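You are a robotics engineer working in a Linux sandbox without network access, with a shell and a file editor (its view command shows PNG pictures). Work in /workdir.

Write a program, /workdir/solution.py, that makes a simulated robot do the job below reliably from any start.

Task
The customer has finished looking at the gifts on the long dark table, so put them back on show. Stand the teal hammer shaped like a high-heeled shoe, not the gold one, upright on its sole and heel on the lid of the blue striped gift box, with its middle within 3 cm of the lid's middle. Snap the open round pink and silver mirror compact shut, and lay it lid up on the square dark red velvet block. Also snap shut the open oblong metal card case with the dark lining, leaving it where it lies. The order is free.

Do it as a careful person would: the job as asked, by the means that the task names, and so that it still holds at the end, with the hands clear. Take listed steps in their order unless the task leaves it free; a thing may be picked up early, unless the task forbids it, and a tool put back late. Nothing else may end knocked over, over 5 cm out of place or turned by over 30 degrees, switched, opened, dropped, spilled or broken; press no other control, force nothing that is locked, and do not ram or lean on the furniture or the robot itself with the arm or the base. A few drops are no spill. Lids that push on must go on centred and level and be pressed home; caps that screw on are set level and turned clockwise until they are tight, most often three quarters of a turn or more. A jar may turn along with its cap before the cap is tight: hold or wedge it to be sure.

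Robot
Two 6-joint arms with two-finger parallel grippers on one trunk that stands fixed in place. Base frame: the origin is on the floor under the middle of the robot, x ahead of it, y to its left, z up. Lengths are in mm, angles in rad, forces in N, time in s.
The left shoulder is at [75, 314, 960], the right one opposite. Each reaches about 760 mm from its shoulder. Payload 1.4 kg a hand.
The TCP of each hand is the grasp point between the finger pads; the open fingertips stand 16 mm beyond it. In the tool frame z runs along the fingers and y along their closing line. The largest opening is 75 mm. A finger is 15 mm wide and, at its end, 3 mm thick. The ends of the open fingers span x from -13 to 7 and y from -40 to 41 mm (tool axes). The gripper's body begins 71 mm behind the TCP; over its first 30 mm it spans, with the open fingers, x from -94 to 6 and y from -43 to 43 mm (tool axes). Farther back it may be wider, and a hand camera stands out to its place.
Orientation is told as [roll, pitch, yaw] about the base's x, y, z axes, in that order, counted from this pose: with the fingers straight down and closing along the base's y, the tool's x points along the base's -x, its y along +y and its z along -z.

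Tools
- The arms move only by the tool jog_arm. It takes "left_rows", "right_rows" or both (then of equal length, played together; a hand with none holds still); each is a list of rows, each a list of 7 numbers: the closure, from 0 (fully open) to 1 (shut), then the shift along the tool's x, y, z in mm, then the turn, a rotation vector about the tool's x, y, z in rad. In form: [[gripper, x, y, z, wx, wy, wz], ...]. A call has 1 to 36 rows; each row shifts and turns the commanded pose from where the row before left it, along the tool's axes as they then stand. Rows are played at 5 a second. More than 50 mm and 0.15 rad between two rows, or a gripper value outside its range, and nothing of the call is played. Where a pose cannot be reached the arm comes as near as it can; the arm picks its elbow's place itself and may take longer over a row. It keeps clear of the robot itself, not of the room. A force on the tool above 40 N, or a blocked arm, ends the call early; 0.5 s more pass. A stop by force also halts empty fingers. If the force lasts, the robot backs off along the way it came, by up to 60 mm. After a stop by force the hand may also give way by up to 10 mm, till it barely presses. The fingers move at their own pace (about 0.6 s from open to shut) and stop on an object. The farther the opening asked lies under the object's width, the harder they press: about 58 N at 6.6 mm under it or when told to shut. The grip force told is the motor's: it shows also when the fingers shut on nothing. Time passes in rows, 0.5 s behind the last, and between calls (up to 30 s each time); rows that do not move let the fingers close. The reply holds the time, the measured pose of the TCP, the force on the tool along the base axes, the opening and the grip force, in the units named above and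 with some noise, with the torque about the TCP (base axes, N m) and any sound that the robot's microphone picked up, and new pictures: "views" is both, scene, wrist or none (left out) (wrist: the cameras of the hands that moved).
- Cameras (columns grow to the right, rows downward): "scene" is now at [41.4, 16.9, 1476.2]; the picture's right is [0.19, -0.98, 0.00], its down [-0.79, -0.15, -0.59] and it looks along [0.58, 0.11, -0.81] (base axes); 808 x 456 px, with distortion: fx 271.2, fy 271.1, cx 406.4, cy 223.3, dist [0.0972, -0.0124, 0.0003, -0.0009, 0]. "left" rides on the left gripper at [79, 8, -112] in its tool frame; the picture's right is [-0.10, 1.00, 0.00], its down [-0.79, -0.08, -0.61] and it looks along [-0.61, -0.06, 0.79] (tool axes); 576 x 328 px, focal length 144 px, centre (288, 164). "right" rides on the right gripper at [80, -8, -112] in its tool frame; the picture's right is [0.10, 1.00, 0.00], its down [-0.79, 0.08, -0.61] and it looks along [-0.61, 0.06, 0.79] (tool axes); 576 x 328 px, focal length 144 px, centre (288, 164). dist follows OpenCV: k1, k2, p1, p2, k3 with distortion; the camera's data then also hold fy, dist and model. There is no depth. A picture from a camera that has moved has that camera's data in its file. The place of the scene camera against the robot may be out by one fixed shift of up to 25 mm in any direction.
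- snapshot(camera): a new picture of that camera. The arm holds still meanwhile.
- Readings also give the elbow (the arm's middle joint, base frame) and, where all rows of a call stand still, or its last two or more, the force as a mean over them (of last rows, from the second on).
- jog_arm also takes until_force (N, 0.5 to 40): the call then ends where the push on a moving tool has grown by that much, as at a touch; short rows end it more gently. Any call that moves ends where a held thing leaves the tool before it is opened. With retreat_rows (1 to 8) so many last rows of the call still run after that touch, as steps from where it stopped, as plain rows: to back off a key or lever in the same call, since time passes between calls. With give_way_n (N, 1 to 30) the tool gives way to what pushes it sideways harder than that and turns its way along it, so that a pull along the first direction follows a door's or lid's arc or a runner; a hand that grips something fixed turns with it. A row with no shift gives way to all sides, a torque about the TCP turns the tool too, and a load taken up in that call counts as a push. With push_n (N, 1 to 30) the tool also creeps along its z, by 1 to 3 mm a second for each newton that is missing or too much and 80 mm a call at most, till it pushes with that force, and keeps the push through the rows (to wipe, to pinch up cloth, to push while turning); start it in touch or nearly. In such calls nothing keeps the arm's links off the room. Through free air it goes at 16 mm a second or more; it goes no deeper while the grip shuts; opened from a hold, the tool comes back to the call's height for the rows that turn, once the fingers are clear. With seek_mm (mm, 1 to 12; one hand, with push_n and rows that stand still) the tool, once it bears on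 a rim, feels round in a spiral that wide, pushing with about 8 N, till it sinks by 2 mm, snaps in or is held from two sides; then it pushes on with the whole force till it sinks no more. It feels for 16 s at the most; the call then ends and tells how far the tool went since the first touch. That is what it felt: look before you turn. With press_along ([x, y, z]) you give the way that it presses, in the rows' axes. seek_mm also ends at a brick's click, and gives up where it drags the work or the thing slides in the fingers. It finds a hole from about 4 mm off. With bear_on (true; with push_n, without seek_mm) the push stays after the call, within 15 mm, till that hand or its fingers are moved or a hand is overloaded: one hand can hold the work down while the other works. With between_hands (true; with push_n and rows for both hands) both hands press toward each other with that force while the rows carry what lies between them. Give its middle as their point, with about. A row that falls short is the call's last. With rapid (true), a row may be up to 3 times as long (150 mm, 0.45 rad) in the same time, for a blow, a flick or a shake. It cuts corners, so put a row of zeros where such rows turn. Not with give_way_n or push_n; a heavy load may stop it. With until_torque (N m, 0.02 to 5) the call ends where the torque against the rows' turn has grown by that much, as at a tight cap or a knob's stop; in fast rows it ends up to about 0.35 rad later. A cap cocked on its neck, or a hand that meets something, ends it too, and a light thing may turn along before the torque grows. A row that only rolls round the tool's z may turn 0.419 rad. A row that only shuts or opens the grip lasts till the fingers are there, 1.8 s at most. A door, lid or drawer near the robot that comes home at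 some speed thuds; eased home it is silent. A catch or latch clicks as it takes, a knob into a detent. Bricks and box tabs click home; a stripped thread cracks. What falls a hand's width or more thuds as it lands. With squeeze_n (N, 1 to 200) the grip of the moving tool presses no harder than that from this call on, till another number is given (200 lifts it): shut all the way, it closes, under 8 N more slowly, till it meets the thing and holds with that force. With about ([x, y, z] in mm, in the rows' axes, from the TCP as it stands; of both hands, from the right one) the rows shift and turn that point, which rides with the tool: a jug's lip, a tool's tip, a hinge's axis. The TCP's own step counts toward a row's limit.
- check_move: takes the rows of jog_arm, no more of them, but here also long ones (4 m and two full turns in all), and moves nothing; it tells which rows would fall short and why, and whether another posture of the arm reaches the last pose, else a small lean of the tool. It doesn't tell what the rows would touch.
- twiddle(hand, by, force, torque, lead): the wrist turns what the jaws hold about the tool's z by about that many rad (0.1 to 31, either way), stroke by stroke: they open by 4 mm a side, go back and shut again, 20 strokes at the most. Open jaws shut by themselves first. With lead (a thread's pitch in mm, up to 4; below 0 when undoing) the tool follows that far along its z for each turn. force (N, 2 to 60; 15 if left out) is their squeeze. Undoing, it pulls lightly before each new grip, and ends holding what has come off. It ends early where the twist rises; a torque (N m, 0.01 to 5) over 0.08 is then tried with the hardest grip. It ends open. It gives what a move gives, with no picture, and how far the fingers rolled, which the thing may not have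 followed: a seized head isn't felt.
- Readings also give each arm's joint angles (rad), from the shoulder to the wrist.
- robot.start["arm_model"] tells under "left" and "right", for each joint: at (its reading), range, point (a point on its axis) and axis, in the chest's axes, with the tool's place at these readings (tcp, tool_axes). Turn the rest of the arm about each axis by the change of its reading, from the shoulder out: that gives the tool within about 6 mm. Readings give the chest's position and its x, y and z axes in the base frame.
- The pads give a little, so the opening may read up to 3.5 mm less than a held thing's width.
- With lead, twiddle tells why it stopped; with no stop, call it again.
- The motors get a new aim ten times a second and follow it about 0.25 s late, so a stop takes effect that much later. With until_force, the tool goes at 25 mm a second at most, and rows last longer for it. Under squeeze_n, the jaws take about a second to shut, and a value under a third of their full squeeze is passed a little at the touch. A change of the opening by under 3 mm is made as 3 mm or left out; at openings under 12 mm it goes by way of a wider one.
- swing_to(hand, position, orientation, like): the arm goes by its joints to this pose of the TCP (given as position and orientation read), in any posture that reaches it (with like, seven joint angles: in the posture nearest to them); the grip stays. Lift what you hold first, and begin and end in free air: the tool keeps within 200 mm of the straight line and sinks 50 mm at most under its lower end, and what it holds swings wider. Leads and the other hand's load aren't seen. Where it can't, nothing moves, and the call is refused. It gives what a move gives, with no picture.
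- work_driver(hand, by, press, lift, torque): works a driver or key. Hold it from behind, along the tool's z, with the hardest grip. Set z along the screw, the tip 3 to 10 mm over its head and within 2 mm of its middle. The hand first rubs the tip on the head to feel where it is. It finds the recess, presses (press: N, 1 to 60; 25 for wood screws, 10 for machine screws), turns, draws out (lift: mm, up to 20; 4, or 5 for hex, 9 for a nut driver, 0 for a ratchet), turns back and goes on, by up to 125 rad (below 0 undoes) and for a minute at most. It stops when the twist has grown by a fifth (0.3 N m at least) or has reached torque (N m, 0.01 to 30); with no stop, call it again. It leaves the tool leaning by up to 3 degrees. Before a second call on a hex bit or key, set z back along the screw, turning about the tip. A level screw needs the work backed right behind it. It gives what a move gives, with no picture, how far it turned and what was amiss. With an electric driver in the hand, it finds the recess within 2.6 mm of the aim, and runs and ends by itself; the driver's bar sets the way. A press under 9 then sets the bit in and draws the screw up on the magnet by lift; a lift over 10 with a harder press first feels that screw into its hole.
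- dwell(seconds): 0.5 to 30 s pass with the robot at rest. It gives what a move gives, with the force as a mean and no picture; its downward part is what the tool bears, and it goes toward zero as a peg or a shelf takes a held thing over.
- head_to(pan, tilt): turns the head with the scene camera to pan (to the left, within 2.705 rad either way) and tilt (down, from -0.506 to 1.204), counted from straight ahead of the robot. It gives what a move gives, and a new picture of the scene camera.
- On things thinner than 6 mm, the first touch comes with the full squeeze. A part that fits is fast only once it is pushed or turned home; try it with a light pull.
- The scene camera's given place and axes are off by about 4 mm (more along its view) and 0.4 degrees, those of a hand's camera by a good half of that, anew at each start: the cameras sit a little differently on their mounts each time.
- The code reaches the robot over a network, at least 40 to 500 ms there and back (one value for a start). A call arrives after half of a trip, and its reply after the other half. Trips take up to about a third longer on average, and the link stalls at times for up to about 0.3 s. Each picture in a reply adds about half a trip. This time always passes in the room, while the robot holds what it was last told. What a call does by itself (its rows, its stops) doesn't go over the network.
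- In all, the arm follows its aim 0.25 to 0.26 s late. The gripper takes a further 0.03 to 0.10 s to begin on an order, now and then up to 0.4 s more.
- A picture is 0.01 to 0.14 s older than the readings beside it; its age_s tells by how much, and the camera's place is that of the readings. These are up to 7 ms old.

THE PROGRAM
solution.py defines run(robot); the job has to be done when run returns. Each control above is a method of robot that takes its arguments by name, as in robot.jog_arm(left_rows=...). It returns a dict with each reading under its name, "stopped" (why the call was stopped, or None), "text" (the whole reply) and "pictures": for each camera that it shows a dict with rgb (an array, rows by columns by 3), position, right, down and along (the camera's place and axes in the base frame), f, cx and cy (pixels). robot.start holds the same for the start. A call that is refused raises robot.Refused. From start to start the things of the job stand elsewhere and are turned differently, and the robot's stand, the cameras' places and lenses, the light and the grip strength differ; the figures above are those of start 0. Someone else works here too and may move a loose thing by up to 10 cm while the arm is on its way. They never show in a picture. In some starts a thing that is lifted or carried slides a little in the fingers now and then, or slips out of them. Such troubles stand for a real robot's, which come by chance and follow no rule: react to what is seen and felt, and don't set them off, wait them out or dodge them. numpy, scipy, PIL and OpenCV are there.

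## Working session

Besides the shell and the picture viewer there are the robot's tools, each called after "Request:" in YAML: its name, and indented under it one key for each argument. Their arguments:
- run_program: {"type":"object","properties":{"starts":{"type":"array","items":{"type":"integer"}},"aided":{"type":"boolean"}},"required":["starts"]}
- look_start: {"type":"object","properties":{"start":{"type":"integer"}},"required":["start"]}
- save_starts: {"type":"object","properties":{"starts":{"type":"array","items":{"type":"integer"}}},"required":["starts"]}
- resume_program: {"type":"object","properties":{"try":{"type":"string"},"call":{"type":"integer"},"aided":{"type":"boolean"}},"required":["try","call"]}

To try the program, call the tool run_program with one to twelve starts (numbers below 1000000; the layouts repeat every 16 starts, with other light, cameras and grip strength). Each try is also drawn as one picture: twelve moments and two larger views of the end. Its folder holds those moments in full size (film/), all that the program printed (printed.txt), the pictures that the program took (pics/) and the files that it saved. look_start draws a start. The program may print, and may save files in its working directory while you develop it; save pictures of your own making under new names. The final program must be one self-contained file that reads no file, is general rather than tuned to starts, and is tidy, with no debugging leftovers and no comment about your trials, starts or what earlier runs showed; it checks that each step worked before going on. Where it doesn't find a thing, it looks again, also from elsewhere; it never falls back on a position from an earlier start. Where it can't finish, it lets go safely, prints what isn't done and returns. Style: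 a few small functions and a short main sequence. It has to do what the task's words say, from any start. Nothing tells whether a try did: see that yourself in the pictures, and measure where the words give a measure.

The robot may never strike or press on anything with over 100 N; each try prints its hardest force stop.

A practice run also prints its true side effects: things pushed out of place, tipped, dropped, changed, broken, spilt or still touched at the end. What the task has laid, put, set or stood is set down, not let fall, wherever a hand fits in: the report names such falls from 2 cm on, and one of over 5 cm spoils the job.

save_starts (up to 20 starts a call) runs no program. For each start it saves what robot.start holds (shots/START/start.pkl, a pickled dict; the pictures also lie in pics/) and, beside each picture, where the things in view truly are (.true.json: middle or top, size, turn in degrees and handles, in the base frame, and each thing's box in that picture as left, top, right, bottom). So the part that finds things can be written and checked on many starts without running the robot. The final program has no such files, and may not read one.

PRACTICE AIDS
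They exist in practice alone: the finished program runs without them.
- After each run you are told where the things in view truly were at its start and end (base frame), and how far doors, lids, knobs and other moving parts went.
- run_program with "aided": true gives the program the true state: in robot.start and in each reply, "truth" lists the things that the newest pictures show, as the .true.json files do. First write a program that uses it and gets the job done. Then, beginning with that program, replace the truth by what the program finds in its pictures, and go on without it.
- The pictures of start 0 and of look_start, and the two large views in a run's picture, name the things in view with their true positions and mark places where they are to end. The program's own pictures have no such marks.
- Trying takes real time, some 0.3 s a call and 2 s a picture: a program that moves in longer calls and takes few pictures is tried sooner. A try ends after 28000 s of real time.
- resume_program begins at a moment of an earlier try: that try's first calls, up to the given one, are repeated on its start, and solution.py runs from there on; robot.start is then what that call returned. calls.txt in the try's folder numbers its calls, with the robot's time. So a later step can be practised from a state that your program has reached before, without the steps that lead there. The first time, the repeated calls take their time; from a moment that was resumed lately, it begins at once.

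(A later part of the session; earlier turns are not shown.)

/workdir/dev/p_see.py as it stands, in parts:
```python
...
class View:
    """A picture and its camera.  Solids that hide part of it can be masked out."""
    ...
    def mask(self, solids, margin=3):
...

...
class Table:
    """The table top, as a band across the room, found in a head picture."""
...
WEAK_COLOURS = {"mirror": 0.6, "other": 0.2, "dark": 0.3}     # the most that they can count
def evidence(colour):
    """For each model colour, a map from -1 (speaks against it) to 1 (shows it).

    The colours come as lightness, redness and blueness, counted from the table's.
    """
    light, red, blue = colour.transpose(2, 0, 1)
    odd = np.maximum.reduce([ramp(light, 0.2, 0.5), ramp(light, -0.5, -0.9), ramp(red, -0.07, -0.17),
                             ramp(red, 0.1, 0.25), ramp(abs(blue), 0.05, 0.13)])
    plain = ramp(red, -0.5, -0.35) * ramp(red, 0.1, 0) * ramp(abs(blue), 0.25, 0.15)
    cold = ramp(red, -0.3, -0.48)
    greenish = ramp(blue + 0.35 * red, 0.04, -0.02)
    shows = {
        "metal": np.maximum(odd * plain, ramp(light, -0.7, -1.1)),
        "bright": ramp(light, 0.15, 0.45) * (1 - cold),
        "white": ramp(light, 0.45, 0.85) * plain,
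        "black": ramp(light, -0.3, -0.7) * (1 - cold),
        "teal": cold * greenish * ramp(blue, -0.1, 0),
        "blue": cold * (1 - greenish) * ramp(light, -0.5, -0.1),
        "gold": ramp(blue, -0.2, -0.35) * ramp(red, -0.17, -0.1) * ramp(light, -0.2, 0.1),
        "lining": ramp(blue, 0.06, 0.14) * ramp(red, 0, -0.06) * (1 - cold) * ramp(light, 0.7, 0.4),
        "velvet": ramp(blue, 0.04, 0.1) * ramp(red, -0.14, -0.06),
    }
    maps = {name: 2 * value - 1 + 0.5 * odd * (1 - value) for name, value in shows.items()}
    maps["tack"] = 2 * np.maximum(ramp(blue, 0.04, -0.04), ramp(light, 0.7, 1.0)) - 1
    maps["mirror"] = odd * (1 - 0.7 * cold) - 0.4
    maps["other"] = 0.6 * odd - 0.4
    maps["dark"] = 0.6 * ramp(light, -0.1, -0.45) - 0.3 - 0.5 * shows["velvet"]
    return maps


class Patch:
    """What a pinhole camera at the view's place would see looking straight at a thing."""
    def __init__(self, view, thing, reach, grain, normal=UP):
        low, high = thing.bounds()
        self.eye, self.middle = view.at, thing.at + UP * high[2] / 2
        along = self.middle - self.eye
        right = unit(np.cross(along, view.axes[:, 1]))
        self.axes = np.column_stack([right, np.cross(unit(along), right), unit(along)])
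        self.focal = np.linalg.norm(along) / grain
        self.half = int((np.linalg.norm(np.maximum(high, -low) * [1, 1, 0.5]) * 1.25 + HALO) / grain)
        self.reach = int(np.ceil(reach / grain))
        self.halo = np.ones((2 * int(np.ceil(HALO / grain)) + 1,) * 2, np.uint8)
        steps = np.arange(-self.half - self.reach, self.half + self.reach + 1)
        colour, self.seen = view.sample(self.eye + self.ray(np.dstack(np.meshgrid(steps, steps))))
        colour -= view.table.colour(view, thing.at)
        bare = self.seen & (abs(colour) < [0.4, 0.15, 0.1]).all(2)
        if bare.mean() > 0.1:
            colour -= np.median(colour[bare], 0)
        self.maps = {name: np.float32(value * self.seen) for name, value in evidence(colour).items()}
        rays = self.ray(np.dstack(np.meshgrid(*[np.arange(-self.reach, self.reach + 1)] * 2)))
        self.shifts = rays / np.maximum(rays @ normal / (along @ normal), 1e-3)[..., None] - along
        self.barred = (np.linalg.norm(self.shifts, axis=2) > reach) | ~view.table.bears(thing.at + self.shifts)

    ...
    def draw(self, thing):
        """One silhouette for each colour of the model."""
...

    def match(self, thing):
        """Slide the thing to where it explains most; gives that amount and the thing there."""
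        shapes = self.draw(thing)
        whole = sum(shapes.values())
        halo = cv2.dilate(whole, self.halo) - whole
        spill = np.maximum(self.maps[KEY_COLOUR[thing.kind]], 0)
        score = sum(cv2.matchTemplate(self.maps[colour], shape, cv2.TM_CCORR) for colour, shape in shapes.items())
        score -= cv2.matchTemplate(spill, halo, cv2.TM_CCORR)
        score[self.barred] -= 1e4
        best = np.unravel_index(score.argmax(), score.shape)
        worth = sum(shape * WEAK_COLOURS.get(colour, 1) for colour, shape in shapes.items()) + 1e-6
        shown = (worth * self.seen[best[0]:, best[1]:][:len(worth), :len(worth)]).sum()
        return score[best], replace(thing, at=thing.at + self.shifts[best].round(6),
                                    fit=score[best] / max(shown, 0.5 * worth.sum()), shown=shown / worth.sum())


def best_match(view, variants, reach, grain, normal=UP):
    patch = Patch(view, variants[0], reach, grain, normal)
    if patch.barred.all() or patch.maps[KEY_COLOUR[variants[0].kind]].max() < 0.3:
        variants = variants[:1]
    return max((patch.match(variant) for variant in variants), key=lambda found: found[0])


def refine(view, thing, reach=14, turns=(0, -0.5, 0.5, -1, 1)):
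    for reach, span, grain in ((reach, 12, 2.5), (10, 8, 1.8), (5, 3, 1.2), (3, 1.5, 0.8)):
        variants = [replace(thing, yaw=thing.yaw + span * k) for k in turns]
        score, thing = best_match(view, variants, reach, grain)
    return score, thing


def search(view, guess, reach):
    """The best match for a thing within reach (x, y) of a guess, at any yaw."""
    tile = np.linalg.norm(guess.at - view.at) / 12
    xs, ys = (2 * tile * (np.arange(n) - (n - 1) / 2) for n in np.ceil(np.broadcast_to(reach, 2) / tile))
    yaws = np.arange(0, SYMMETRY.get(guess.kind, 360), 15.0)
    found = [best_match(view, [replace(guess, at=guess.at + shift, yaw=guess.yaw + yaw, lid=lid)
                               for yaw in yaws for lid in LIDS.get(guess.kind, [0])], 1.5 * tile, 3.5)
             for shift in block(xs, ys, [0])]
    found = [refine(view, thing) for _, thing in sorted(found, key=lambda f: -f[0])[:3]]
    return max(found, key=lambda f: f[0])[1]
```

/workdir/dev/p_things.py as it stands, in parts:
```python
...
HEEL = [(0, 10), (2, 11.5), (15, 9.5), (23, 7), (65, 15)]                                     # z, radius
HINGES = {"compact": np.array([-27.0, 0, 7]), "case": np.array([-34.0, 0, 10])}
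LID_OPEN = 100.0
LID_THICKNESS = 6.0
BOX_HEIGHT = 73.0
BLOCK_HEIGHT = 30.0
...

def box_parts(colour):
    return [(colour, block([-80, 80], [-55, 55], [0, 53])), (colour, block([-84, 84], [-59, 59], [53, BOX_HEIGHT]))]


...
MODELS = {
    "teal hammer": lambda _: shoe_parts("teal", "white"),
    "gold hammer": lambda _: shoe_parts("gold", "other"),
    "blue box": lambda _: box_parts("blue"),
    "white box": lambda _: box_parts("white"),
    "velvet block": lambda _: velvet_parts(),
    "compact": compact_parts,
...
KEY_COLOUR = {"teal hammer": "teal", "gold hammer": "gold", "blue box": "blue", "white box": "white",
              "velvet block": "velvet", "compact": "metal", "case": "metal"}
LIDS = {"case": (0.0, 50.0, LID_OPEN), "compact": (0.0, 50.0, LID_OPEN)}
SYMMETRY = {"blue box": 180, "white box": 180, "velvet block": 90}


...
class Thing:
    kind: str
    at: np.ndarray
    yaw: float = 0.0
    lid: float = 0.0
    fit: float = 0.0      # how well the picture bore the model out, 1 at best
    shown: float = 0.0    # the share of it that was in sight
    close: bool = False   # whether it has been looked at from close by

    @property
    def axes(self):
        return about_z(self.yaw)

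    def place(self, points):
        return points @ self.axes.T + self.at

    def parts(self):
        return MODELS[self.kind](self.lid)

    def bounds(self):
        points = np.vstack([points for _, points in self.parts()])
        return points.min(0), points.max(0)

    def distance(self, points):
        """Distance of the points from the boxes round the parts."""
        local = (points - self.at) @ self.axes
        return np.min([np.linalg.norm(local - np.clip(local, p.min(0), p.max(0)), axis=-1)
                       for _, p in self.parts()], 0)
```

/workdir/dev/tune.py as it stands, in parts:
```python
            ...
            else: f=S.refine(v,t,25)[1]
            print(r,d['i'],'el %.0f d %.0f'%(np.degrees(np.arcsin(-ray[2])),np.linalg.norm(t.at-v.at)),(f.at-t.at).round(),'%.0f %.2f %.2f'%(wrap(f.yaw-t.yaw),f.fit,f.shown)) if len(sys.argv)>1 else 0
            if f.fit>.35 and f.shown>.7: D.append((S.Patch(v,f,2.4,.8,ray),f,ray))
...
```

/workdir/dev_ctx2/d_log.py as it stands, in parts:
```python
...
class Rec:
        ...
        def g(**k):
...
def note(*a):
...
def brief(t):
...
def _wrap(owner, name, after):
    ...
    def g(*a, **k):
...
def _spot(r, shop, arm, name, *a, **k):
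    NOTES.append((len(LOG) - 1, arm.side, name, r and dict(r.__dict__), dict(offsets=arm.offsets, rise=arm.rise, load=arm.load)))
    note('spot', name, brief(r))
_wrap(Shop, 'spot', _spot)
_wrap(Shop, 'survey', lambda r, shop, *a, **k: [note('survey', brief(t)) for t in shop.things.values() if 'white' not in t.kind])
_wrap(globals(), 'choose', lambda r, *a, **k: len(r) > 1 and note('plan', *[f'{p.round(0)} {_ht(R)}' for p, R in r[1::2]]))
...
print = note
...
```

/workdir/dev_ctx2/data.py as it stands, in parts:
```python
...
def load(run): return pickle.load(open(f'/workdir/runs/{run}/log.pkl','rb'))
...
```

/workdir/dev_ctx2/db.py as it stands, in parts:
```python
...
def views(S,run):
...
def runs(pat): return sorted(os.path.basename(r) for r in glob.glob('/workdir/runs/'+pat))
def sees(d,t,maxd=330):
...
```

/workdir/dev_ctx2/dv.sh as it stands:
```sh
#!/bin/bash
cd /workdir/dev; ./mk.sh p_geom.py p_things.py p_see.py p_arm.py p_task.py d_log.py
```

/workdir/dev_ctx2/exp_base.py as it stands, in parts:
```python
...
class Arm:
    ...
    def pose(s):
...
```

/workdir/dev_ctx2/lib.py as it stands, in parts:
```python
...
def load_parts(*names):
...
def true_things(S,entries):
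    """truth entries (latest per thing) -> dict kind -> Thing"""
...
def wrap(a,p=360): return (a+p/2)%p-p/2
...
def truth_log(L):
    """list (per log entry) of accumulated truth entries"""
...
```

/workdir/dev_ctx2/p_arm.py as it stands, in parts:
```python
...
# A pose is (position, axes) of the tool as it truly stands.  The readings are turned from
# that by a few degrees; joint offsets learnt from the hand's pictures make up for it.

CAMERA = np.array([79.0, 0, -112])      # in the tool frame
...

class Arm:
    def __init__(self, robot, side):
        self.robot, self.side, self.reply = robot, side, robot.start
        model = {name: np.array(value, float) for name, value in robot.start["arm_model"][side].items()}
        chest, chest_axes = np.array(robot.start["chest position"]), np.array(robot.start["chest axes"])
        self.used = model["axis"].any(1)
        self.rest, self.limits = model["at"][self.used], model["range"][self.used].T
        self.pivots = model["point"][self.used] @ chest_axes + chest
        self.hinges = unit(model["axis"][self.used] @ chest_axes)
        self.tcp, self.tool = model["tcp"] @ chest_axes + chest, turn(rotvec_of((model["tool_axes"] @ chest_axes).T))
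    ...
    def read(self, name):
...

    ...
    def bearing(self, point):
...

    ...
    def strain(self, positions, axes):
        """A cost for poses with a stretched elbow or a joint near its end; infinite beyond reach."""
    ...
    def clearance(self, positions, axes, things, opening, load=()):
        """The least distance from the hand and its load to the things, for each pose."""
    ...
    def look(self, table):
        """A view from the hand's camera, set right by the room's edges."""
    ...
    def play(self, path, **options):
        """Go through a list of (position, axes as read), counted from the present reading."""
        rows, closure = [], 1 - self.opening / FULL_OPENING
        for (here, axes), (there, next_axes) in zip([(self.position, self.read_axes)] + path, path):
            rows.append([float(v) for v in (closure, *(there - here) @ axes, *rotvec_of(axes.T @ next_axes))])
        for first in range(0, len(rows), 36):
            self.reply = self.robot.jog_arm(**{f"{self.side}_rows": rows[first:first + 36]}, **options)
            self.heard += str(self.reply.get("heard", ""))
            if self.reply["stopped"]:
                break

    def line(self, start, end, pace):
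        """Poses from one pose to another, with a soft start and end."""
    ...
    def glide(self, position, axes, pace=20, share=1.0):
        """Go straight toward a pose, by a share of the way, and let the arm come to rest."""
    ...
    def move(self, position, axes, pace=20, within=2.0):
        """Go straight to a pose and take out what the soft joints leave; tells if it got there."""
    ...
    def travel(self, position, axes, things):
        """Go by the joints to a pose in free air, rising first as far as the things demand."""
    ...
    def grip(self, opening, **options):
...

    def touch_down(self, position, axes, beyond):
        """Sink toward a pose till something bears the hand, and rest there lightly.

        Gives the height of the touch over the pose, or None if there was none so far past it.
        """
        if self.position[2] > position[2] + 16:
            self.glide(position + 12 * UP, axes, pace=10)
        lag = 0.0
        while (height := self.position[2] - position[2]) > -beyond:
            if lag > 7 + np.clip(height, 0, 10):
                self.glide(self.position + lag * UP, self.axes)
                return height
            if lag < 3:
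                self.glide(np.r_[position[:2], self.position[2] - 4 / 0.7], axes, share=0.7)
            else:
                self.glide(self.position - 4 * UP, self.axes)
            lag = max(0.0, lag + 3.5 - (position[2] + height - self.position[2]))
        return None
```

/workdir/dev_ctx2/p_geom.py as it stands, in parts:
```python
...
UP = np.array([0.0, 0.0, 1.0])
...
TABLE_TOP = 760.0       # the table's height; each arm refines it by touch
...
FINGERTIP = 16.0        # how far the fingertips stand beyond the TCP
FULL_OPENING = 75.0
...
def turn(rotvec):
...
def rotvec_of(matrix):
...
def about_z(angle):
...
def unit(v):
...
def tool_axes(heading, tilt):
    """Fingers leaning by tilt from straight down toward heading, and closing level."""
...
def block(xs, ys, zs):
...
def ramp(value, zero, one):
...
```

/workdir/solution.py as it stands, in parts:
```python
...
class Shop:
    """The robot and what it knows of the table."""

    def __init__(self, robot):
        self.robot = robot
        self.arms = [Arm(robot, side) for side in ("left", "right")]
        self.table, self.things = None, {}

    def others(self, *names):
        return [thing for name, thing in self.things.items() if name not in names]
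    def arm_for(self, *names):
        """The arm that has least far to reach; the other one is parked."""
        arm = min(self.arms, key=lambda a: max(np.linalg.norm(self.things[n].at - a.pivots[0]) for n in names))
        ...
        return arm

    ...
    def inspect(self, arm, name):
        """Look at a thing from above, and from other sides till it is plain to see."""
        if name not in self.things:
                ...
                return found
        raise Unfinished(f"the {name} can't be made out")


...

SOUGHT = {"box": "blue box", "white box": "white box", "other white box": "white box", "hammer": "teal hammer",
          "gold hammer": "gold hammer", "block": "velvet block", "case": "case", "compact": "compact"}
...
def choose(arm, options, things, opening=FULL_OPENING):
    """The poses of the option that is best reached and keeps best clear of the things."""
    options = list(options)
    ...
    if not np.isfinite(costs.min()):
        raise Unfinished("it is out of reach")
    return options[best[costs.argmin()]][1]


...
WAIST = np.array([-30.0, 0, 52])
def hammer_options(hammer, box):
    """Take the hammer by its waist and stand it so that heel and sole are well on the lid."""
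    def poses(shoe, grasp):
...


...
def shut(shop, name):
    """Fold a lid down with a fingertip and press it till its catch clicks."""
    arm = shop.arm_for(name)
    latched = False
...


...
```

```bash
cd /workdir/dev && python3 - <<'E'
s=open('p_see.py').read()
s=s.replace('''"bright": ramp(light, 0.15, 0.45) * (1 - cold),''','''"bright": ramp(light, 0.15, 0.45) * (1 - cold) * ramp(blue, -0.25, -0.15),''')
a=s.index('    def match(self, thing):')
s=s[:a]+'''    def match(self, thing):
        """The thing, slid to where it explains most of the picture."""
        shapes = self.draw(thing)
        whole = sum(shapes.values())
        halo = cv2.dilate(whole, self.halo) - whole
        spill = np.maximum(self.maps[KEY_COLOUR[thing.kind]], 0)
        score = sum(cv2.matchTemplate(self.maps[colour], shape, cv2.TM_CCORR) for colour, shape in shapes.items())
        score -= cv2.matchTemplate(spill, halo, cv2.TM_CCORR)
        score[self.barred] -= 1e5
        best = np.unravel_index(score.argmax(), score.shape)
        worth = sum(shape * WEAK_COLOURS.get(colour, 1) for colour, shape in shapes.items()) + 1e-6
        shown = (worth * self.seen[best[0]:, best[1]:][:len(worth), :len(worth)]).sum()
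        return replace(thing, at=thing.at + self.shifts[best].round(6), score=score[best],
                       fit=score[best] / max(shown, 0.6 * worth.sum()), shown=shown / worth.sum())


def best(things):
    return max(things, key=lambda thing: thing.score)


def best_match(view, variants, reach, grain, normal=UP):
    patch = Patch(view, variants[0], reach, grain, normal)
    if patch.barred.all() or patch.maps[KEY_COLOUR[variants[0].kind]].max() < 0.3:
        variants = variants[:1]
    return best(patch.match(variant) for variant in variants)


def refine(view, thing, reach=14):
    """Shift and turn a thing on its level till it matches best."""
    for reach, span, grain in ((reach, 12, 2.5), (10, 8, 1.8), (5, 3, 1.2), (3, 1.5, 0.8)):
        variants = [replace(thing, yaw=thing.yaw + span * k) for k in (0, -0.5, 0.5, -1, 1)]
        thing = best_match(view, variants, reach, grain)
    return thing


def refine_across(view, thing):
    """Shift a thing across the line of sight till it matches best."""
    for reach, grain in ((20, 2.0), (10, 1.2), (6, 1.0), (4, 0.8), (3, 0.8)):
        thing = best_match(view, [thing], reach, grain, unit(thing.middle - view.at))
    return thing


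def refine_range(view, thing):
    """Place a thing that is seen from close by from its size, whatever its level."""
    for reach, span, grain in ((8, 16, 1.8), (5, 8, 1.2), (3, 4, 0.8), (2, 2, 0.8)):
        ray = unit(thing.middle - view.at)
        variants = [replace(thing, at=thing.at + ray * span * k, yaw=thing.yaw + span * j / 4)
                    for k, j in product((0, -0.5, 0.5, -1, 1), (0, -1, 1))]
        thing = best_match(view, variants, reach, grain, ray)
    return thing


def refine_turn(view, thing):
    """Choose between the turns of a thing that differ only in its small parts."""
    yaws = thing.yaw + np.arange(0, 360, LIKE_TURNS.get(thing.kind, 360))
    return best_match(view, [replace(thing, yaw=yaw) for yaw in yaws], 4, 0.8)


def search(view, guess, reach, lids):
    """The best match for a thing within reach (x, y) of a guess, at any yaw."""
    tile = np.linalg.norm(guess.at - view.at) / 12
    xs, ys = (2 * tile * (np.arange(n) - (n - 1) / 2) for n in np.ceil(np.broadcast_to(reach, 2) / tile))
    yaws = guess.yaw + np.arange(0, SYMMETRY.get(guess.kind, 360), 15.0)
    found = [best_match(view, [replace(guess, at=guess.at + shift, yaw=yaw, lid=lid)
                               for yaw, lid in product(yaws, lids)], 1.5 * tile, 3.5)
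             for shift in block(xs, ys, [0])]
    return best(refine(view, thing) for thing in sorted(found, key=lambda thing: -thing.score)[:3])
'''
s=s.replace("self.eye, self.middle = view.at, thing.at + UP * high[2] / 2\n        along = self.middle - self.eye","self.eye, along = view.at, thing.middle - view.at")
open('p_see.py','w').write(s)
s=open('p_things.py').read()
s=s.replace('''    fit: float = 0.0      # how well''','''    score: float = 0.0    # how much of the picture it explained
    fit: float = 0.0      # how well''')
s=s.replace('''    def place(self''','''    @property
    def middle(self):
        return self.at + UP * self.bounds()[1] / 2

    def place(self''')
s=s.replace('''SYMMETRY = {"blue box": 180, "white box": 180, "velvet block": 90}''','''SYMMETRY = {"blue box": 180, "white box": 180, "velvet block": 90}
LIKE_TURNS = {"velvet block": 90, "compact": 15}''')
open('p_things.py','w').write(s)
E
cat > t7.py <<'E'
# head survey test
import db,time;from lib import *
S=load_parts('p_geom','p_things','p_see','p_arm','p_task')
for run in db.runs(sys.argv[1]):
    L=load(run);TL=truth_log(L)
    for i,(n,k,o) in enumerate(L):
        if n!='head_to' or (len(sys.argv)>2)!=(i>12): continue
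        T=true_things(S,TL[i]);sh=S.Shop.__new__(S.Shop);p=o['pictures']['scene'];sh.table=S.Table(S.View(p))
        sh.things={} if i<12 else {k:T[k] for k in('case','compact')};t0=time.time();F=sh.scan(p)
        print(run,i,'%.0fs'%(time.time()-t0),end=' ')
        for name,kind in S.SOUGHT.items():
            f=F.get(name)
            if f is None: print('|',name,'-',end=' ')
            elif kind in T: print('|',name[:4],*(f.at-T[kind].at).round(0).astype(int)[:2+int(abs(f.at[2]-T[kind].at[2])>3)],round(wrap(f.yaw-T[kind].yaw,S.SYMMETRY.get(kind,360))),'%.2f'%f.fit,end=' ')
            else: print('| w',*f.at[:2].round(0).astype(int),'%.2f'%f.fit,end=' ')
        print(flush=True)
E
cat > p_task.py <<'E'


# ---------------------------------------------------------------- keeping track

SOUGHT = {"box": "blue box", "white box": "white box", "other white box": "white box", "hammer": "teal hammer",
          "gold hammer": "gold hammer", "block": "velvet block", "case": "case", "compact": "compact"}
NEEDED = {"box", "hammer", "block", "case", "compact"}
GOALS = {"hammer": "box", "compact": "block"}
LEAST_FIT, GOOD_FIT = 0.3, 0.42


def apart(one, other):
    return np.linalg.norm((one.at - other.at)[:2])


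def perch(name, things):
    """A list with the thing as it would stand in the middle of its goal, if that is known."""
    goal = things.get(GOALS.get(name))
    return [Thing(SOUGHT[name], goal.at + goal.bounds()[1] * UP)] if goal else []


class Shop:
    """The robot and what it knows of the table."""

    def __init__(self, robot):
        self.robot = robot
        self.arms = [Arm(robot, side) for side in ("left", "right")]
        self.table, self.things = None, {}
        self.latched = set()    # the things whose lids have been pressed home

    def others(self, *names):
        return [thing for name, thing in self.things.items() if name not in names]

    def arm_for(self, *names):
        """The arm that has least far to reach; the other one is parked."""
        if not set(names) <= set(self.things):
            self.survey(names)
        arm = min(self.arms, key=lambda a: max(np.linalg.norm(self.things[n].at - a.pivots[0]) for n in names))
        self.park(*(other for other in self.arms if other is not arm))
        return arm

    def park(self, *arms):
        for arm in arms:
            side = np.sign(arm.pivots[0, 1])
            position = np.array([150, 600 * side, 1020])
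            if np.linalg.norm(arm.position - position) > 40:
                arm.travel(position, tool_axes(72 * side, 12), self.others())

    def scan(self, picture):
        """The things that a head picture shows.  Each hides its part of it from the next."""
        found, view = {}, View(picture, self.table)
        for name, kind in SOUGHT.items():
            lids = [0.0] if kind not in LIDS or name in self.latched else [LID_OPEN]
            thing = best([search(view, Thing(kind, self.table.middle), (190, 850), lids)]
                         + [search(View(picture, self.table), spot, 50, lids) for spot in perch(name, found)])
            if thing.fit > LEAST_FIT:
                found[name] = thing
                view.mask([thing.place(points) for _, points in thing.parts()], 1)
        return found

    def survey(self, names):
        """Look round with the head, the arms out of the way, till the named things are found."""
        self.park(*self.arms)
        for pan in (0.1, 0.55, -0.4):
            picture = self.robot.head_to(pan=pan, tilt=0.95)["pictures"]["scene"]
            self.table = self.table or Table(View(picture))
            self.things = self.scan(picture) | self.things
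            if set(names) <= set(self.things):
                return
        raise Trouble("there is no sign of the " + " and the ".join(set(names) - set(self.things)))

    def spot(self, arm, name):
        """Look for a thing from where the hand is.  Its size tells the hand's true height."""
        view, guess = arm.look(self.table), self.things[name]
        lids = LIDS.get(guess.kind, [0.0])
        found = search(view, guess, 30, lids)
        if found.fit < GOOD_FIT or found.shown < 0.7:
            below = replace(guess, at=np.r_[guess.at[:2], TABLE_TOP])
            found = best([found, search(view, below, 130, lids)]
                         + [search(view, spot, 70, lids) for spot in perch(name, self.things) if apart(spot, guess) < 200])
        if found.fit > LEAST_FIT and found.shown > 0.7 and name != "compact":
            level, found = found.at[2], refine_range(view, found)
            arm.rise -= found.at[2] - level
            view.at[2] -= found.at[2] - level
            found.at[2] = level
        found = refine_turn(view, found)
        if found.fit > LEAST_FIT:
            self.things[name] = replace(found, close=True)
        self.spot_neighbours(view, found)
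        return found

    def spot_neighbours(self, view, near):
        for name, thing in self.things.items():
            if apart(thing, near) < 200 and not thing.close:
                better = refine(view, thing, 30)
                if better.fit > 0.7 * thing.fit and better.shown > 0.8:
                    self.things[name] = better

    def inspect(self, arm, name):
        """Look at a thing from above, and from other sides till it is plain to see."""
        for swing in (0, 0, 40, -40):
            guess = self.things[name]
            arm.travel(*choose(arm, look_options(arm, guess, swing), self.others())[0], self.others())
            found = self.spot(arm, name)
            if found.fit > GOOD_FIT and found.shown > 0.7 and np.linalg.norm(found.at - guess.at) < 45:
                return self.things[name]
        del self.things[name]
        raise Trouble(f"the {name} can't be made out")

    def check(self, arm, name):
        """How far a thing stands, across the line of sight, from where it was last seen."""
        known = self.things[name]
        found = refine_across(arm.look(self.table), known)
        if found.fit < LEAST_FIT or np.linalg.norm(found.at - known.at) > 18:
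            raise Trouble(f"the {name} isn't where it was")
        return found.at - known.at


# ---------------------------------------------------------------- planning
# An option is (cost, poses): one way of doing a step, and how little it is liked.

def choose(arm, options, things, opening=FULL_OPENING):
    """The poses of the option that is best reached and keeps best clear of the things."""
    costs, plans = zip(*options)
    positions, axes = (np.array([pose[i] for poses in plans for pose in poses]) for i in (0, 1))
    costs = costs + arm.strain(positions, axes).reshape(len(plans), -1).max(1)
    cheap = np.argsort(costs)[:60]
    index = np.arange(len(positions)).reshape(len(plans), -1)[cheap].ravel()
    gaps = arm.clearance(positions[index], axes[index], things, opening).reshape(len(cheap), -1).min(1)
    costs = costs[cheap] + 120 * ramp(gaps, 25, 0) ** 2
    if not np.isfinite(costs.min()):
        raise Trouble("it is out of reach")
    return plans[cheap[costs.argmin()]]


def look_options(arm, thing, swing):
    for aside, tilt, ahead in product((-30, -15, 0, 15, 30), range(0, 50, 10), (10, 21)):
        heading = arm.bearing(thing.at) + swing + aside
        axes = tool_axes(heading, tilt)
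        sight = about_z(heading) @ [np.tan(np.radians(tilt + ahead)), 0, -1]
        tall = thing.bounds()[1][2]
        camera = thing.middle - sight * (max(tall + 50, 115) - tall / 2 + (axes @ CAMERA)[2])
        yield 0.2 * abs(aside) + 0.6 * tilt + 0.3 * abs(ahead - 21), [(camera - axes @ CAMERA, axes)]


STROKE = [0.56, 0.32, 1.5, 3]
def behind_lid(thing, angle, gap):
    """A point that is gap behind the lid when it is open by angle.

    As the lid falls the point runs toward the hinge, so that a finger that follows it
    rubs downward and keeps the light thing from sliding away.
    """
    radius = -2 * HINGES[thing.kind][0] * (STROKE[0] + STROKE[1] * (angle / LID_OPEN) ** STROKE[2])
    return thing.place(turn([0, -np.radians(angle), 0]) @ [radius, 0, LID_THICKNESS + gap] + HINGES[thing.kind])


def shutting_options(arm, thing):
    start = behind_lid(thing, thing.lid, 20)
    for aside, tilt in product(range(-75, 76, 15), range(0, 50, 8)):
        axes = tool_axes(arm.bearing(thing.at) + aside, tilt)
        tips = [start + 45 * UP, start, behind_lid(thing, 0, 0)]
        yield 0.1 * abs(aside) + 0.5 * tilt, [(tip - axes @ [-2, 0, FINGERTIP], axes) for tip in tips]


def compact_options(arm, compact, velvet):
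    """Take the shut compact by its rim, clear of hinge and catch, and lay it clear of the loose corner."""
    def poses(at, heading, tilt):
        axes = tool_axes(heading, tilt)
        position = at - axes @ [-2.5, 0, 8]
        position[2] = at[2] - (axes @ [1, 0, FINGERTIP])[2]
        return [(position + 45 * UP, axes), (position, axes)]

    def closes_along(heading, yaw):
        return ramp(abs(np.sin(np.radians(heading - yaw))), 0.8, 1)
    goal = velvet.place(np.array([-5.5, -5.5, BLOCK_HEIGHT]))
    for aside, goal_aside, tilt in product(range(-75, 76, 15), range(-30, 31, 15), range(0, 46, 5)):
        heading, goal_heading = arm.bearing(compact.at) + aside, arm.bearing(goal) + goal_aside
        yield (0.1 * abs(aside) + 0.1 * abs(goal_aside) + 0.4 * tilt + 20 * closes_along(heading, compact.yaw)
               + 8 * closes_along(goal_heading, velvet.yaw + 45),
               poses(compact.at, heading, tilt) + poses(goal, goal_heading, tilt))


def hammer_options(hammer, box):
    """Take the hammer by its waist and stand it so that heel and sole are well on the lid."""
    def poses(shoe, grasp):
        return [(shoe.place(WAIST) + lift * UP, shoe.axes @ grasp) for lift in (50, 0)]
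    for side, tilt, across in product((0, 180), range(0, 66, 6), range(0, 360, 10)):
        placed = replace(hammer, yaw=box.yaw + across)
        placed.at = box.at + placed.axes @ [4, 0, BOX_HEIGHT]
        margin = (box.bounds()[1] - abs((placed.place(FEET) - box.at) @ box.axes))[:, :2].min()
        if margin > 8 and (side == 0 or tilt < 20):
            grasp = tool_axes(side, tilt)
            yield 0.4 * abs(tilt - 42) + 2 * max(0, 24 - margin), poses(hammer, grasp) + poses(placed, grasp)


# ---------------------------------------------------------------- the steps
# A step first looks whether its work is done.  If not, it has one go at it.

OPENINGS = {"compact": 72, "hammer": 58}        # to go round a thing
WIDTHS = {"compact": (49, 61), "hammer": (20, 34)}    # what a sound grip reads


def shut(shop, name):
    """Fold a lid down with a fingertip and press it till its catch clicks."""
    arm = shop.arm_for(name)
    thing = shop.inspect(arm, name)
    if thing.lid == 0 and name in shop.latched:
        return True
    above, behind, on_top = choose(arm, shutting_options(arm, thing), shop.others(name), opening=0)
    arm.travel(*above, shop.others())
    shop.check(arm, name)
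    arm.grip(0)
    arm.move(*behind)
    arm.heard = ""
    tips = [behind_lid(thing, thing.lid, 20)] + [behind_lid(thing, a, STROKE[3]) for a in np.arange(thing.lid, 10, -8)]
    stops = [(tip - tips[0] + behind[0], arm.read_axes) for tip in tips]
    arm.play([pose for a, b in zip(stops, stops[1:]) for pose in arm.line(a, b, 10)])
    touched = arm.touch_down(*on_top, beyond=14)
    if "click" in arm.heard or (thing.lid == 0 and touched is not None):
        shop.latched.add(name)
    arm.withdraw(FULL_OPENING)
    shop.things[name] = replace(thing, lid=0.0)
    return False


def pick_up(shop, arm, name, above, grasp):
    """Come down on a thing, watching that it stays where it is, and lift it."""
    arm.grip(OPENINGS[name])
    arm.travel(*above, shop.others())
    shift = shop.check(arm, name)
    arm.move(grasp[0] + shift + 22 * UP, grasp[1], within=4)
    shift = shop.check(arm, name)
    if name == "compact":
        arm.touch_down(grasp[0] + shift, grasp[1], beyond=10)
        arm.move(arm.position + 2 * UP, grasp[1])
    else:
        arm.move(grasp[0] + shift, grasp[1])
        shift = shop.check(arm, name)
        arm.move(grasp[0] + shift, grasp[1])
    arm.grip(0)
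    if not WIDTHS[name][0] < arm.read("width") < WIDTHS[name][1]:
        arm.grip(OPENINGS[name])
        raise Trouble(f"the {name} can't be gripped")
    thing = shop.things.pop(name)
    arm.load = [(thing.place(points) - grasp[0]) @ grasp[1] for _, points in thing.parts()]
    return thing


def set_down(shop, arm, goal, over, down):
    """Bring the load over its goal and lower it till that bears it; tells if it does."""
    arm.travel(*over, shop.others())
    known = shop.things[goal]
    found = shop.spot(arm, goal)
    shift = found.at - known.at if found.fit > GOOD_FIT else np.zeros(3)
    shop.things[goal] = replace(known, at=known.at + shift)
    arm.move(over[0] + shift, over[1], within=4)
    return arm.touch_down(down[0] + shift, down[1], beyond=16) is not None


def carry(shop, arm, name, above, grasp, over, down):
    """Move a thing onto its goal, or put it back if the goal isn't there to bear it."""
    thing, start = pick_up(shop, arm, name, above, grasp), arm.position
    try:
        arm.move(*above, within=6)
        if not set_down(shop, arm, GOALS[name], over, down):
            arm.travel(*above, shop.others())
            arm.touch_down(start, grasp[1], beyond=20)
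    finally:
        spin = np.degrees(rotvec_of(arm.axes @ grasp[1].T)[2])
        at = arm.position + about_z(spin) @ (thing.at - grasp[0])
        spot = perch(name, shop.things)[0]
        at[2] = spot.at[2] if np.linalg.norm((at - spot.at)[:2]) < 50 else TABLE_TOP
        shop.things[name] = replace(thing, at=at, yaw=thing.yaw + spin)
        arm.let_go()


def lay_compact(shop, name):
    arm = shop.arm_for(name, "block")
    if not shop.things["block"].close:
        shop.inspect(arm, "block")
    compact, velvet = shop.inspect(arm, name), shop.things["block"]
    if compact.lid > 0:
        return shut(shop, name)
    if compact.at[2] > TABLE_TOP and apart(compact, velvet) < 24:
        return True
    carry(shop, arm, name, *choose(arm, compact_options(arm, compact, velvet), shop.others(name, "block")))
    return False


def stand_hammer(shop, name):
    arm = shop.arm_for(name, "box")
    if not shop.things["box"].close:
        shop.inspect(arm, "box")
    hammer, box = shop.inspect(arm, name), shop.things["box"]
    if hammer.at[2] > TABLE_TOP and apart(hammer, box) < 20:
        return True
    carry(shop, arm, name, *choose(arm, hammer_options(hammer, box), shop.others(name), OPENINGS[name]))
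    return False


def persist(shop, step, name):
    """Repeat a step till it is seen to be done; gives the reason if it never is."""
    reason = "it doesn't come right"
    for _ in range(8):
        try:
            if step(shop, name):
                return None
        except (Trouble, shop.robot.Refused) as trouble:
            reason = str(trouble)
            note("TROUBLE", reason)
            for arm in shop.arms:
                if arm.position[2] < TABLE_TOP + 150:
                    arm.withdraw(FULL_OPENING)
    return reason


JOBS = [(shut, "case", "shutting the card case"), (shut, "compact", "shutting the compact"),
        (lay_compact, "compact", "laying the compact on the velvet block"),
        (stand_hammer, "hammer", "standing the hammer on the gift box")]


def run(robot):
    shop = Shop(robot)
    for step, name, job in JOBS:
        reason = persist(shop, step, name)
        if reason:
            print(f"Not done: {job}: {reason}.")
    shop.park(*shop.arms)
E
python3 - <<'E'
s=open('/workdir/dev/p_arm.py').read()
s=s.replace('''class Arm:
''','''class Trouble(Exception):
    """A step can't be carried on as it stands."""


class Arm:
''')
s=s.replace('''            if self.reply["stopped"]:
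                break
''','''            if self.load and self.read("width") < 8:
                self.load = []
                raise Trouble("it slipped out of the fingers")
            if self.reply["stopped"]:
                break
''')
s=s.replace('''    def touch_down(self''','''    def let_go(self):
        """Let the load settle between barely parted fingers, then open them and rise."""
        if self.load:
            self.load = []
            self.grip(self.read("width") + 6)
            self.grip(min(self.read("width") + 12, FULL_OPENING) if self.read("width") > 45 else 55)
        self.withdraw(FULL_OPENING)

    def withdraw(self, opening):
        self.glide(self.position + 65 * UP, self.axes)
        self.grip(opening)

    def touch_down(self''')
open('/workdir/dev/p_arm.py','w').write(s)
s=open('/workdir/dev/p_things.py').read()
s=s.replace('''HINGES = {''','''WAIST = np.array([-30.0, 0, 50])                        # where the hammer is held
FEET = np.array([[-67.0, 0, 0], [45, 0, 0]])            # where it stands
HINGES = {''')
open('/workdir/dev/p_things.py','w').write(s)
E
sed -i 's/sh.things={} if i<12 else {k:T\[k\] for k in(.case.,.compact.)}/sh.latched={k for k in("case","compact") if T[k].lid==0}/' t7.py; (python3 t7.py '005*' > /tmp/a.txt &  python3 t7.py '00[78]*' > /tmp/b.txt; wait); cat /tmp/a.txt /tmp/b.txt
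```

```text
005_start1 3 14s | box -1 -10 -1 0.73 | w 619 686 0.39 | w 516 -544 0.37 | hamm -1 -10 0 0.68 | gold -1 -11 0 0.55 | bloc -4 -5 2 0.75 | case 2 -9 1 0.73 | comp 1 -7 7 0.89 
005_start1 4 13s | box 2 -11 0 0.74 | w 496 -531 0.44 | w 624 688 0.44 | hamm 2 -12 -1 0.70 | gold 2 -12 -1 0.57 | bloc -1 -9 2 0.73 | case 3 -12 2 0.74 | comp 3 -10 8 0.87 
005_start1 5 14s | box 4 -14 1 0.74 | w 498 -536 0.46 | other white box - | hamm 3 -13 0 0.71 | gold 3 -14 0 0.58 | bloc 0 -11 2 0.74 | case 5 -14 2 0.72 | comp 4 -13 4 0.86 
005_start1 6 14s | box 2 -11 0 0.74 | w 498 -532 0.44 | w 623 688 0.42 | hamm 2 -12 -1 0.69 | gold 2 -11 0 0.55 | bloc -1 -9 2 0.73 | case 4 -11 0 0.72 | comp 3 -10 8 0.87 
005_start10 3 13s | box 17 -3 0 0.77 | w 565 -482 0.48 | w 682 749 0.41 | hamm 12 -1 1 0.63 | gold 12 -2 0 0.50 | bloc 16 -2 0 0.75 | case 15 -3 1 0.83 | comp 22 -3 76 0.60 
005_start10 4 12s | box 18 -4 1 0.77 | w 566 -483 0.49 | w 680 746 0.39 | hamm 12 -4 0 0.63 | gold 12 -4 1 0.47 | bloc 16 -4 -2 0.67 | case 16 -4 0 0.83 | comp 21 -10 -64 0.62 
005_start10 5 12s | box 16 -6 1 0.76 | w 566 -485 0.51 | other white box - | hamm 11 -6 1 0.66 | gold 10 -7 0 0.44 | bloc 16 -6 -1 0.66 | case 15 -7 1 0.77 | comp 19 -10 -20 0.69 
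005_start10 6 12s | box 18 -5 0 0.77 | w 566 -483 0.49 | w 680 745 0.39 | hamm 12 -4 0 0.62 | gold 12 -5 0 0.43 | bloc 16 -5 -2 0.68 | case 16 -4 0 0.83 | comp 22 -4 40 0.66 
005_start11 3 11s | box 7 -9 1 0.77 | w 671 690 0.43 | w 574 -553 0.41 | hamm 2 -9 0 0.65 | gold 3 -8 0 0.49 | bloc 4 -8 0 0.74 | case 6 -11 2 0.82 | comp 7 -9 -6 0.82 
005_start11 4 12s | box 7 -12 0 0.76 | w 555 -541 0.49 | w 672 690 0.38 | hamm 0 -12 0 0.68 | gold 1 -11 -1 0.48 | bloc 5 -12 0 0.67 | case 6 -12 2 0.78 | comp 8 -12 -8 0.79 
005_start11 5 13s | box 6 -14 0 0.76 | w 553 -543 0.50 | other white box - | hamm -1 -14 0 0.71 | gold 0 -12 0 0.50 | bloc 5 -14 1 0.68 | case 5 -15 2 0.84 | comp 6 -13 -6 0.75 
005_start11 6 12s | box 7 -12 0 0.76 | w 555 -540 0.50 | w 672 690 0.38 | hamm 0 -12 0 0.67 | gold 1 -11 0 0.48 | bloc 5 -12 0 0.68 | case 4 -13 2 0.77 | comp 8 -12 -8 0.79 
005_start13 3 12s | box -17 -14 0 0.73 | w 706 680 0.37 | w 589 -549 0.49 | hamm -16 -14 0 0.63 | gold -16 -18 -1 0.46 | bloc -21 -10 0 0.65 | case -16 -13 0 0.76 | comp -16 -13 3 0.72 
005_start13 4 13s | box -11 -14 0 0.63 | w 585 -543 0.46 | w 719 691 0.39 | hamm -10 -13 0 0.66 | gold -10 -15 -1 0.47 | bloc -18 -10 1 0.65 | case -9 -13 2 0.76 | comp -12 -13 1 0.72 
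005_start13 5 13s | box -5 -14 -1 0.56 | w 591 -550 0.46 | other white box - | hamm -7 -12 0 0.69 | gold -4 -12 -1 0.46 | bloc -12 -12 0 0.66 | case -6 -13 0 0.73 | comp -8 -13 2 0.71 
005_start13 6 13s | box -12 -14 -1 0.59 | w 585 -543 0.46 | w 719 690 0.39 | hamm -11 -12 0 0.64 | gold -9 -14 -1 0.49 | bloc -17 -10 0 0.63 | case -9 -12 2 0.76 | comp -12 -13 2 0.71 
005_start2 3 12s | box -2 -2 1 0.73 | w 504 -530 0.60 | w 617 680 0.34 | hamm -2 -8 1 0.55 | gold -2 -14 0 0.48 | bloc -4 5 2 0.66 | case 4 -4 1 0.77 | comp 5 6 -3 0.83 
005_start2 4 12s | box 0 -5 0 0.73 | w 498 -515 0.43 | w 621 682 0.35 | hamm -1 -8 0 0.55 | gold 0 -13 0 0.45 | bloc -3 5 2 0.60 | case 4 -4 2 0.70 | comp 5 6 -2 0.86 
005_start2 5 13s | box 1 -4 0 0.73 | w 498 -516 0.44 | other white box - | hamm 1 -8 0 0.62 | gold 2 -13 -1 0.44 | bloc -3 4 2 0.61 | case 6 -4 2 0.73 | comp 6 6 -3 0.87 
005_start2 6 12s | box 0 -3 0 0.73 | w 498 -516 0.44 | w 620 681 0.34 | hamm -1 -8 1 0.56 | gold 0 -13 0 0.45 | bloc -4 4 2 0.60 | case 5 -4 2 0.74 | comp 5 6 -2 0.86 
005_start3 3 13s | box 2 -17 0 0.77 | w 597 -552 0.50 | w 724 689 0.43 | hamm 1 -14 0 0.58 | gold 0 -13 -1 0.48 | bloc -3 -16 0 0.70 | case 0 -15 1 0.81 | comp -3 -17 2 0.76 
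005_start3 4 13s | box 3 -18 -1 0.77 | w 598 -549 0.50 | w 724 688 0.43 | hamm 2 -15 0 0.60 | gold 1 -15 -1 0.51 | bloc 0 -20 1 0.64 | case 0 -17 0 0.81 | comp -1 -21 2 0.75 
005_start3 5 14s | box 3 -19 0 0.76 | w 599 -552 0.53 | w 737 705 0.57 | hamm 0 -17 0 0.65 | gold -1 -17 0 0.50 | bloc 0 -22 2 0.65 | case 1 -18 0 0.83 | comp -1 -23 2 0.67 
005_start3 6 13s | box 3 -18 -1 0.76 | w 597 -548 0.48 | w 724 688 0.42 | hamm 2 -15 1 0.60 | gold 1 -15 -1 0.50 | bloc -1 -20 1 0.65 | case 0 -17 0 0.78 | comp -1 -20 0 0.77 
005_start4 3 12s | box 13 18 1 0.76 | w 566 -518 0.59 | w 680 709 0.39 | hamm 10 17 1 0.60 | gold 12 14 0 0.46 | bloc 11 21 0 0.67 | case 15 18 1 0.81 | comp 15 20 -6 0.83 
005_start4 4 12s | box 14 13 -1 0.77 | w 560 -509 0.45 | w 680 707 0.37 | hamm 10 12 0 0.64 | gold 10 9 0 0.47 | bloc 11 16 0 0.65 | case 14 14 2 0.76 | comp 14 16 -7 0.82 
005_start4 5 13s | box 11 10 0 0.77 | w 558 -512 0.46 | other white box - | hamm 7 8 1 0.68 | gold 6 4 0 0.50 | bloc 9 13 0 0.67 | case 12 10 2 0.76 | comp 13 12 -8 0.83 
005_start4 6 13s | box 14 13 -1 0.76 | w 560 -508 0.46 | w 680 706 0.38 | hamm 10 12 1 0.62 | gold 10 9 0 0.48 | bloc 11 17 0 0.65 | case 15 13 2 0.73 | comp 15 16 -7 0.83 
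005_start7 3 14s | box 7 -13 0 0.75 | w 563 -500 0.61 | w 670 729 0.36 | hamm 2 -15 0 0.65 | gold 1 -17 0 0.54 | bloc 5 -11 1 0.74 | case 6 -13 2 0.73 | comp 7 -13 -2 0.84 
005_start7 4 13s | box 3 -14 1 0.75 | w 555 -490 0.49 | w 667 728 0.36 | hamm -1 -17 1 0.66 | gold -1 -20 -1 0.53 | bloc 3 -12 2 0.68 | case 4 -14 0 0.71 | comp 5 -13 -6 0.84 
005_start7 5 14s | box 1 -14 1 0.74 | w 552 -489 0.48 | other white box - | hamm -3 -18 0 0.68 | gold -4 -21 -1 0.50 | bloc 1 -12 3 0.68 | case 2 -16 1 0.66 | comp 3 -14 -4 0.82 
005_start7 6 12s | box 3 -14 1 0.74 | w 554 -490 0.48 | w 667 728 0.35 | hamm -1 -17 1 0.67 | gold -1 -20 -1 0.53 | bloc 3 -12 2 0.69 | case 5 -15 2 0.72 | comp 5 -14 -4 0.84 
007_start1 6 14s | box 2 -11 0 0.73 | w 497 -532 0.43 | w 622 687 0.40 | hamm 2 -11 0 0.69 | gold 1 -12 -1 0.56 | bloc -2 -8 2 0.72 | case 4 -11 2 0.72 | comp 3 -10 10 0.88 
008_start0 6 14s | box -15 9 0 0.74 | w 480 -512 0.48 | w 602 702 0.44 | hamm -18 6 -1 0.59 | gold -17 6 -1 0.50 | bloc -20 11 2 0.64 | case -14 9 0 0.73 | comp -15 10 6 0.85 
008_start2 5 13s | box -1 -4 0 0.72 | w 499 -516 0.42 | w 620 682 0.35 | hamm 0 -8 1 0.56 | gold 0 -13 0 0.46 | bloc -4 4 2 0.62 | case 4 -3 0 0.73 | comp 5 6 1 0.86 
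008_start3 6 14s | box 4 -17 0 0.77 | w 597 -550 0.50 | w 725 689 0.43 | hamm 1 -15 0 0.61 | gold 1 -15 -1 0.52 | bloc 0 -19 2 0.64 | case 1 -16 2 0.83 | comp -1 -20 2 0.76 
008_start4 6 12s | box 15 14 0 0.77 | w 561 -508 0.44 | w 680 707 0.37 | hamm 10 14 1 0.62 | gold 10 10 0 0.50 | bloc 12 17 0 0.65 | case 15 15 2 0.76 | comp 15 17 -8 0.84 
008_start5 6 13s | box -19 12 0 0.73 | w 580 -506 0.40 | w 697 702 0.34 | hamm -20 9 1 0.63 | gold -21 6 0 0.53 | bloc -21 17 1 0.62 | case -17 11 2 0.68 | comp -15 15 -3 0.89 
008_start6 6 13s | box 7 5 0 0.76 | w 557 -526 0.48 | w 675 702 0.38 | hamm 4 4 -1 0.66 | gold 4 3 -1 0.51 | bloc 4 7 0 0.69 | case 6 6 1 0.79 | comp 8 5 7 0.78 
```

```bash
cd /workdir/dev && python3 - <<'E'
s=open('p_things.py').read()
s=s.replace('''def box_parts(colour):
    return [(colour, block([-80, 80], [-55, 55], [0, 53])), (colour, block([-84, 84], [-59, 59], [53, BOX_HEIGHT]))]''','''def box_parts(colour, half_length, height):
    return [(colour, block([4 - half_length, half_length - 4], [-55, 55], [0, height - 20])),
            (colour, block([-half_length, half_length], [-59, 59], [height - 20, height]))]''')
s=s.replace('box_parts("blue")','box_parts("blue", 84, BOX_HEIGHT)').replace('box_parts("white")','box_parts("white", 79, 65)')
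open('p_things.py','w').write(s)
s=open('d_log.py').read()
s=s.replace("_wrap(Shop, 'survey'","_wrap(Shop, 'check', lambda r, shop, arm, name: note('check', name, r))\n_wrap(Arm, 'touch_down', lambda r, arm, p, *a, **k: note('touch', r, arm.position - p, 'w', arm.read('width')))\n_wrap(globals(), 'pick_up', lambda r, shop, arm, *a: note('picked', arm.read('width')))\n_wrap(Shop, 'survey'")
s=s.replace("note('spot', name, brief(r))","note('spot', name, brief(r), 'rise %.1f' % arm.rise)")
open('d_log.py','w').write(s)
E
python3 t7.py '00[78]*' late | cut -c1-250; cat > t8.py <<'E'
# replay of spot on views where things stand on their goals
import db,time;from lib import *
S=load_parts('p_geom','p_things','p_see','p_arm','p_task')
class A:
    rise=0
    def look(s,t): return s.v
for r in db.runs(sys.argv[1]):
    for d in db.views(S,r):
        for name in('compact','hammer'):
            t=d['T'].get(S.SOUGHT[name])
            if t and t.at[2]>770 and d['width']>56 and db.sees(d,t,300) and d['tcp'][2]>t.at[2]+40:
                a=A();a.v=db.view(S,d);sh=S.Shop.__new__(S.Shop);sh.table=a.v.table
                sh.things={n:S.replace(d['T'][k],close=True) for n,k in S.SOUGHT.items() if k in d['T']};sh.things[name].at=t.at+[8,-9,0]
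                f=sh.spot(a,name);g=S.refine_range(a.v,S.refine(a.v,sh.things[S.GOALS[name]],20));G=d['T'][g.kind]
                print(r,d['i'],name,(f.at-t.at).round(),round(wrap(f.yaw-t.yaw)),f.lid,'%.2f %.2f'%(f.fit,f.shown),'rise %.0f'%a.rise,'goal',(g.at-G.at).round(),'%.2f'%g.fit,'true off',(t.at-G.at)[:2])
E
python3 t8.py '00[78]*'
```

```text
008_start0 163 12s | box -17 8 0 0.48 | w 483 -512 0.63 | w 602 699 0.52 | hamm -19 9 -1 0.57 | gold -18 5 -1 0.50 | bloc -21 10 0 0.32 | case -14 8 1 0.72 | comp -23 10 9 -4 0.88 
008_start2 214 12s | box 0 -4 0 0.72 | w 501 -514 0.56 | w 619 676 0.46 | hamm 0 -8 0 0.54 | gold -1 -14 0 0.44 | block - | case 4 -3 0 0.73 | comp 26 -6 -30 12 0.88 
008_start3 275 13s | box 4 -18 0 0.77 | w 601 -548 0.65 | w 728 690 0.55 | hamm 1 -16 0 0.66 | gold 0 -14 -1 0.53 | bloc -1 -20 2 0.65 | case 0 -16 2 0.82 | comp -1 -20 -12 0.77 
008_start4 223 12s | box 12 15 2 0.57 | w 564 -506 0.59 | w 682 705 0.48 | hamm 10 16 0 0.53 | gold 10 10 0 0.51 | bloc 10 18 0 0.30 | case 14 14 1 0.76 | comp 7 18 9 4 0.88 
008_start5 150 13s | box -18 12 1 0.74 | w 583 -506 0.55 | w 698 700 0.46 | hamm -20 9 1 0.63 | gold -21 6 -1 0.52 | bloc -21 17 -1 0.64 | case -16 11 2 0.68 | comp -15 15 -176 0.83 
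008_start6 139 12s | box 7 5 0 0.53 | w 559 -527 0.62 | w 676 698 0.50 | hamm 4 7 0 0.53 | gold 4 3 0 0.51 | bloc 5 8 0 0.34 | case 6 6 1 0.79 | comp 0 8 9 -166 0.84 
007_start1 92 compact [6. 2. 0.] 2 0.0 0.90 1.00 rise 0 goal [4. 0. 1.] 0.41 true off [ 2. -6.]
007_start1 128 hammer [ 3. -2.  0.] 0 0.0 0.54 0.92 rise 9 goal [ 3. -2.  2.] 0.48 true off [  7. -11.]
008_start0 112 compact [2. 1. 9.] -68 100.0 0.35 1.00 rise 0 goal [ 5.  3. -5.] 0.43 true off [9. 1.]
008_start0 115 compact [3. 1. 9.] -58 100.0 0.30 1.00 rise 0 goal [ 6.  3. -3.] 0.47 true off [9. 1.]
008_start0 118 compact [5. 3. 0.] -174 0.0 0.78 1.00 rise 0 goal [ 5.  4. -3.] 0.43 true off [9. 1.]
008_start0 159 hammer [ 1. -5.  0.] -1 0.0 0.51 1.00 rise -2 goal [-0. -6.  4.] 0.51 true off [ 16. -21.]
008_start2 173 compact [-1.  1.  0.] 0 0.0 0.86 1.00 rise 0 goal [-1.  0. -1.] 0.41 true off [-2. -2.]
008_start4 173 compact [ 57.  16. -30.] 100 0.0 0.62 1.00 rise 0 goal [-0.  4.  9.] 0.43 true off [ 5. -1.]
008_start4 218 hammer [ 1. -4.  0.] 0 0.0 0.59 1.00 rise -8 goal [ 1. -7.  0.] 0.62 true off [ 17. -13.]
008_start6 92 compact [ 8. -1.  9.] -54 100.0 0.35 1.00 rise 0 goal [3. 1. 2.] 0.40 true off [-1. -3.]
008_start6 95 compact [17. -3.  0.] -16 100.0 0.45 1.00 rise 0 goal [ 4. -2.  2.] 0.44 true off [-1. -3.]
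008_start6 135 hammer [ 6. -3.  0.] 0 0.0 0.58 1.00 rise -4 goal [ 4. -3.  2.] 0.59 true off [ 13. -11.]
```

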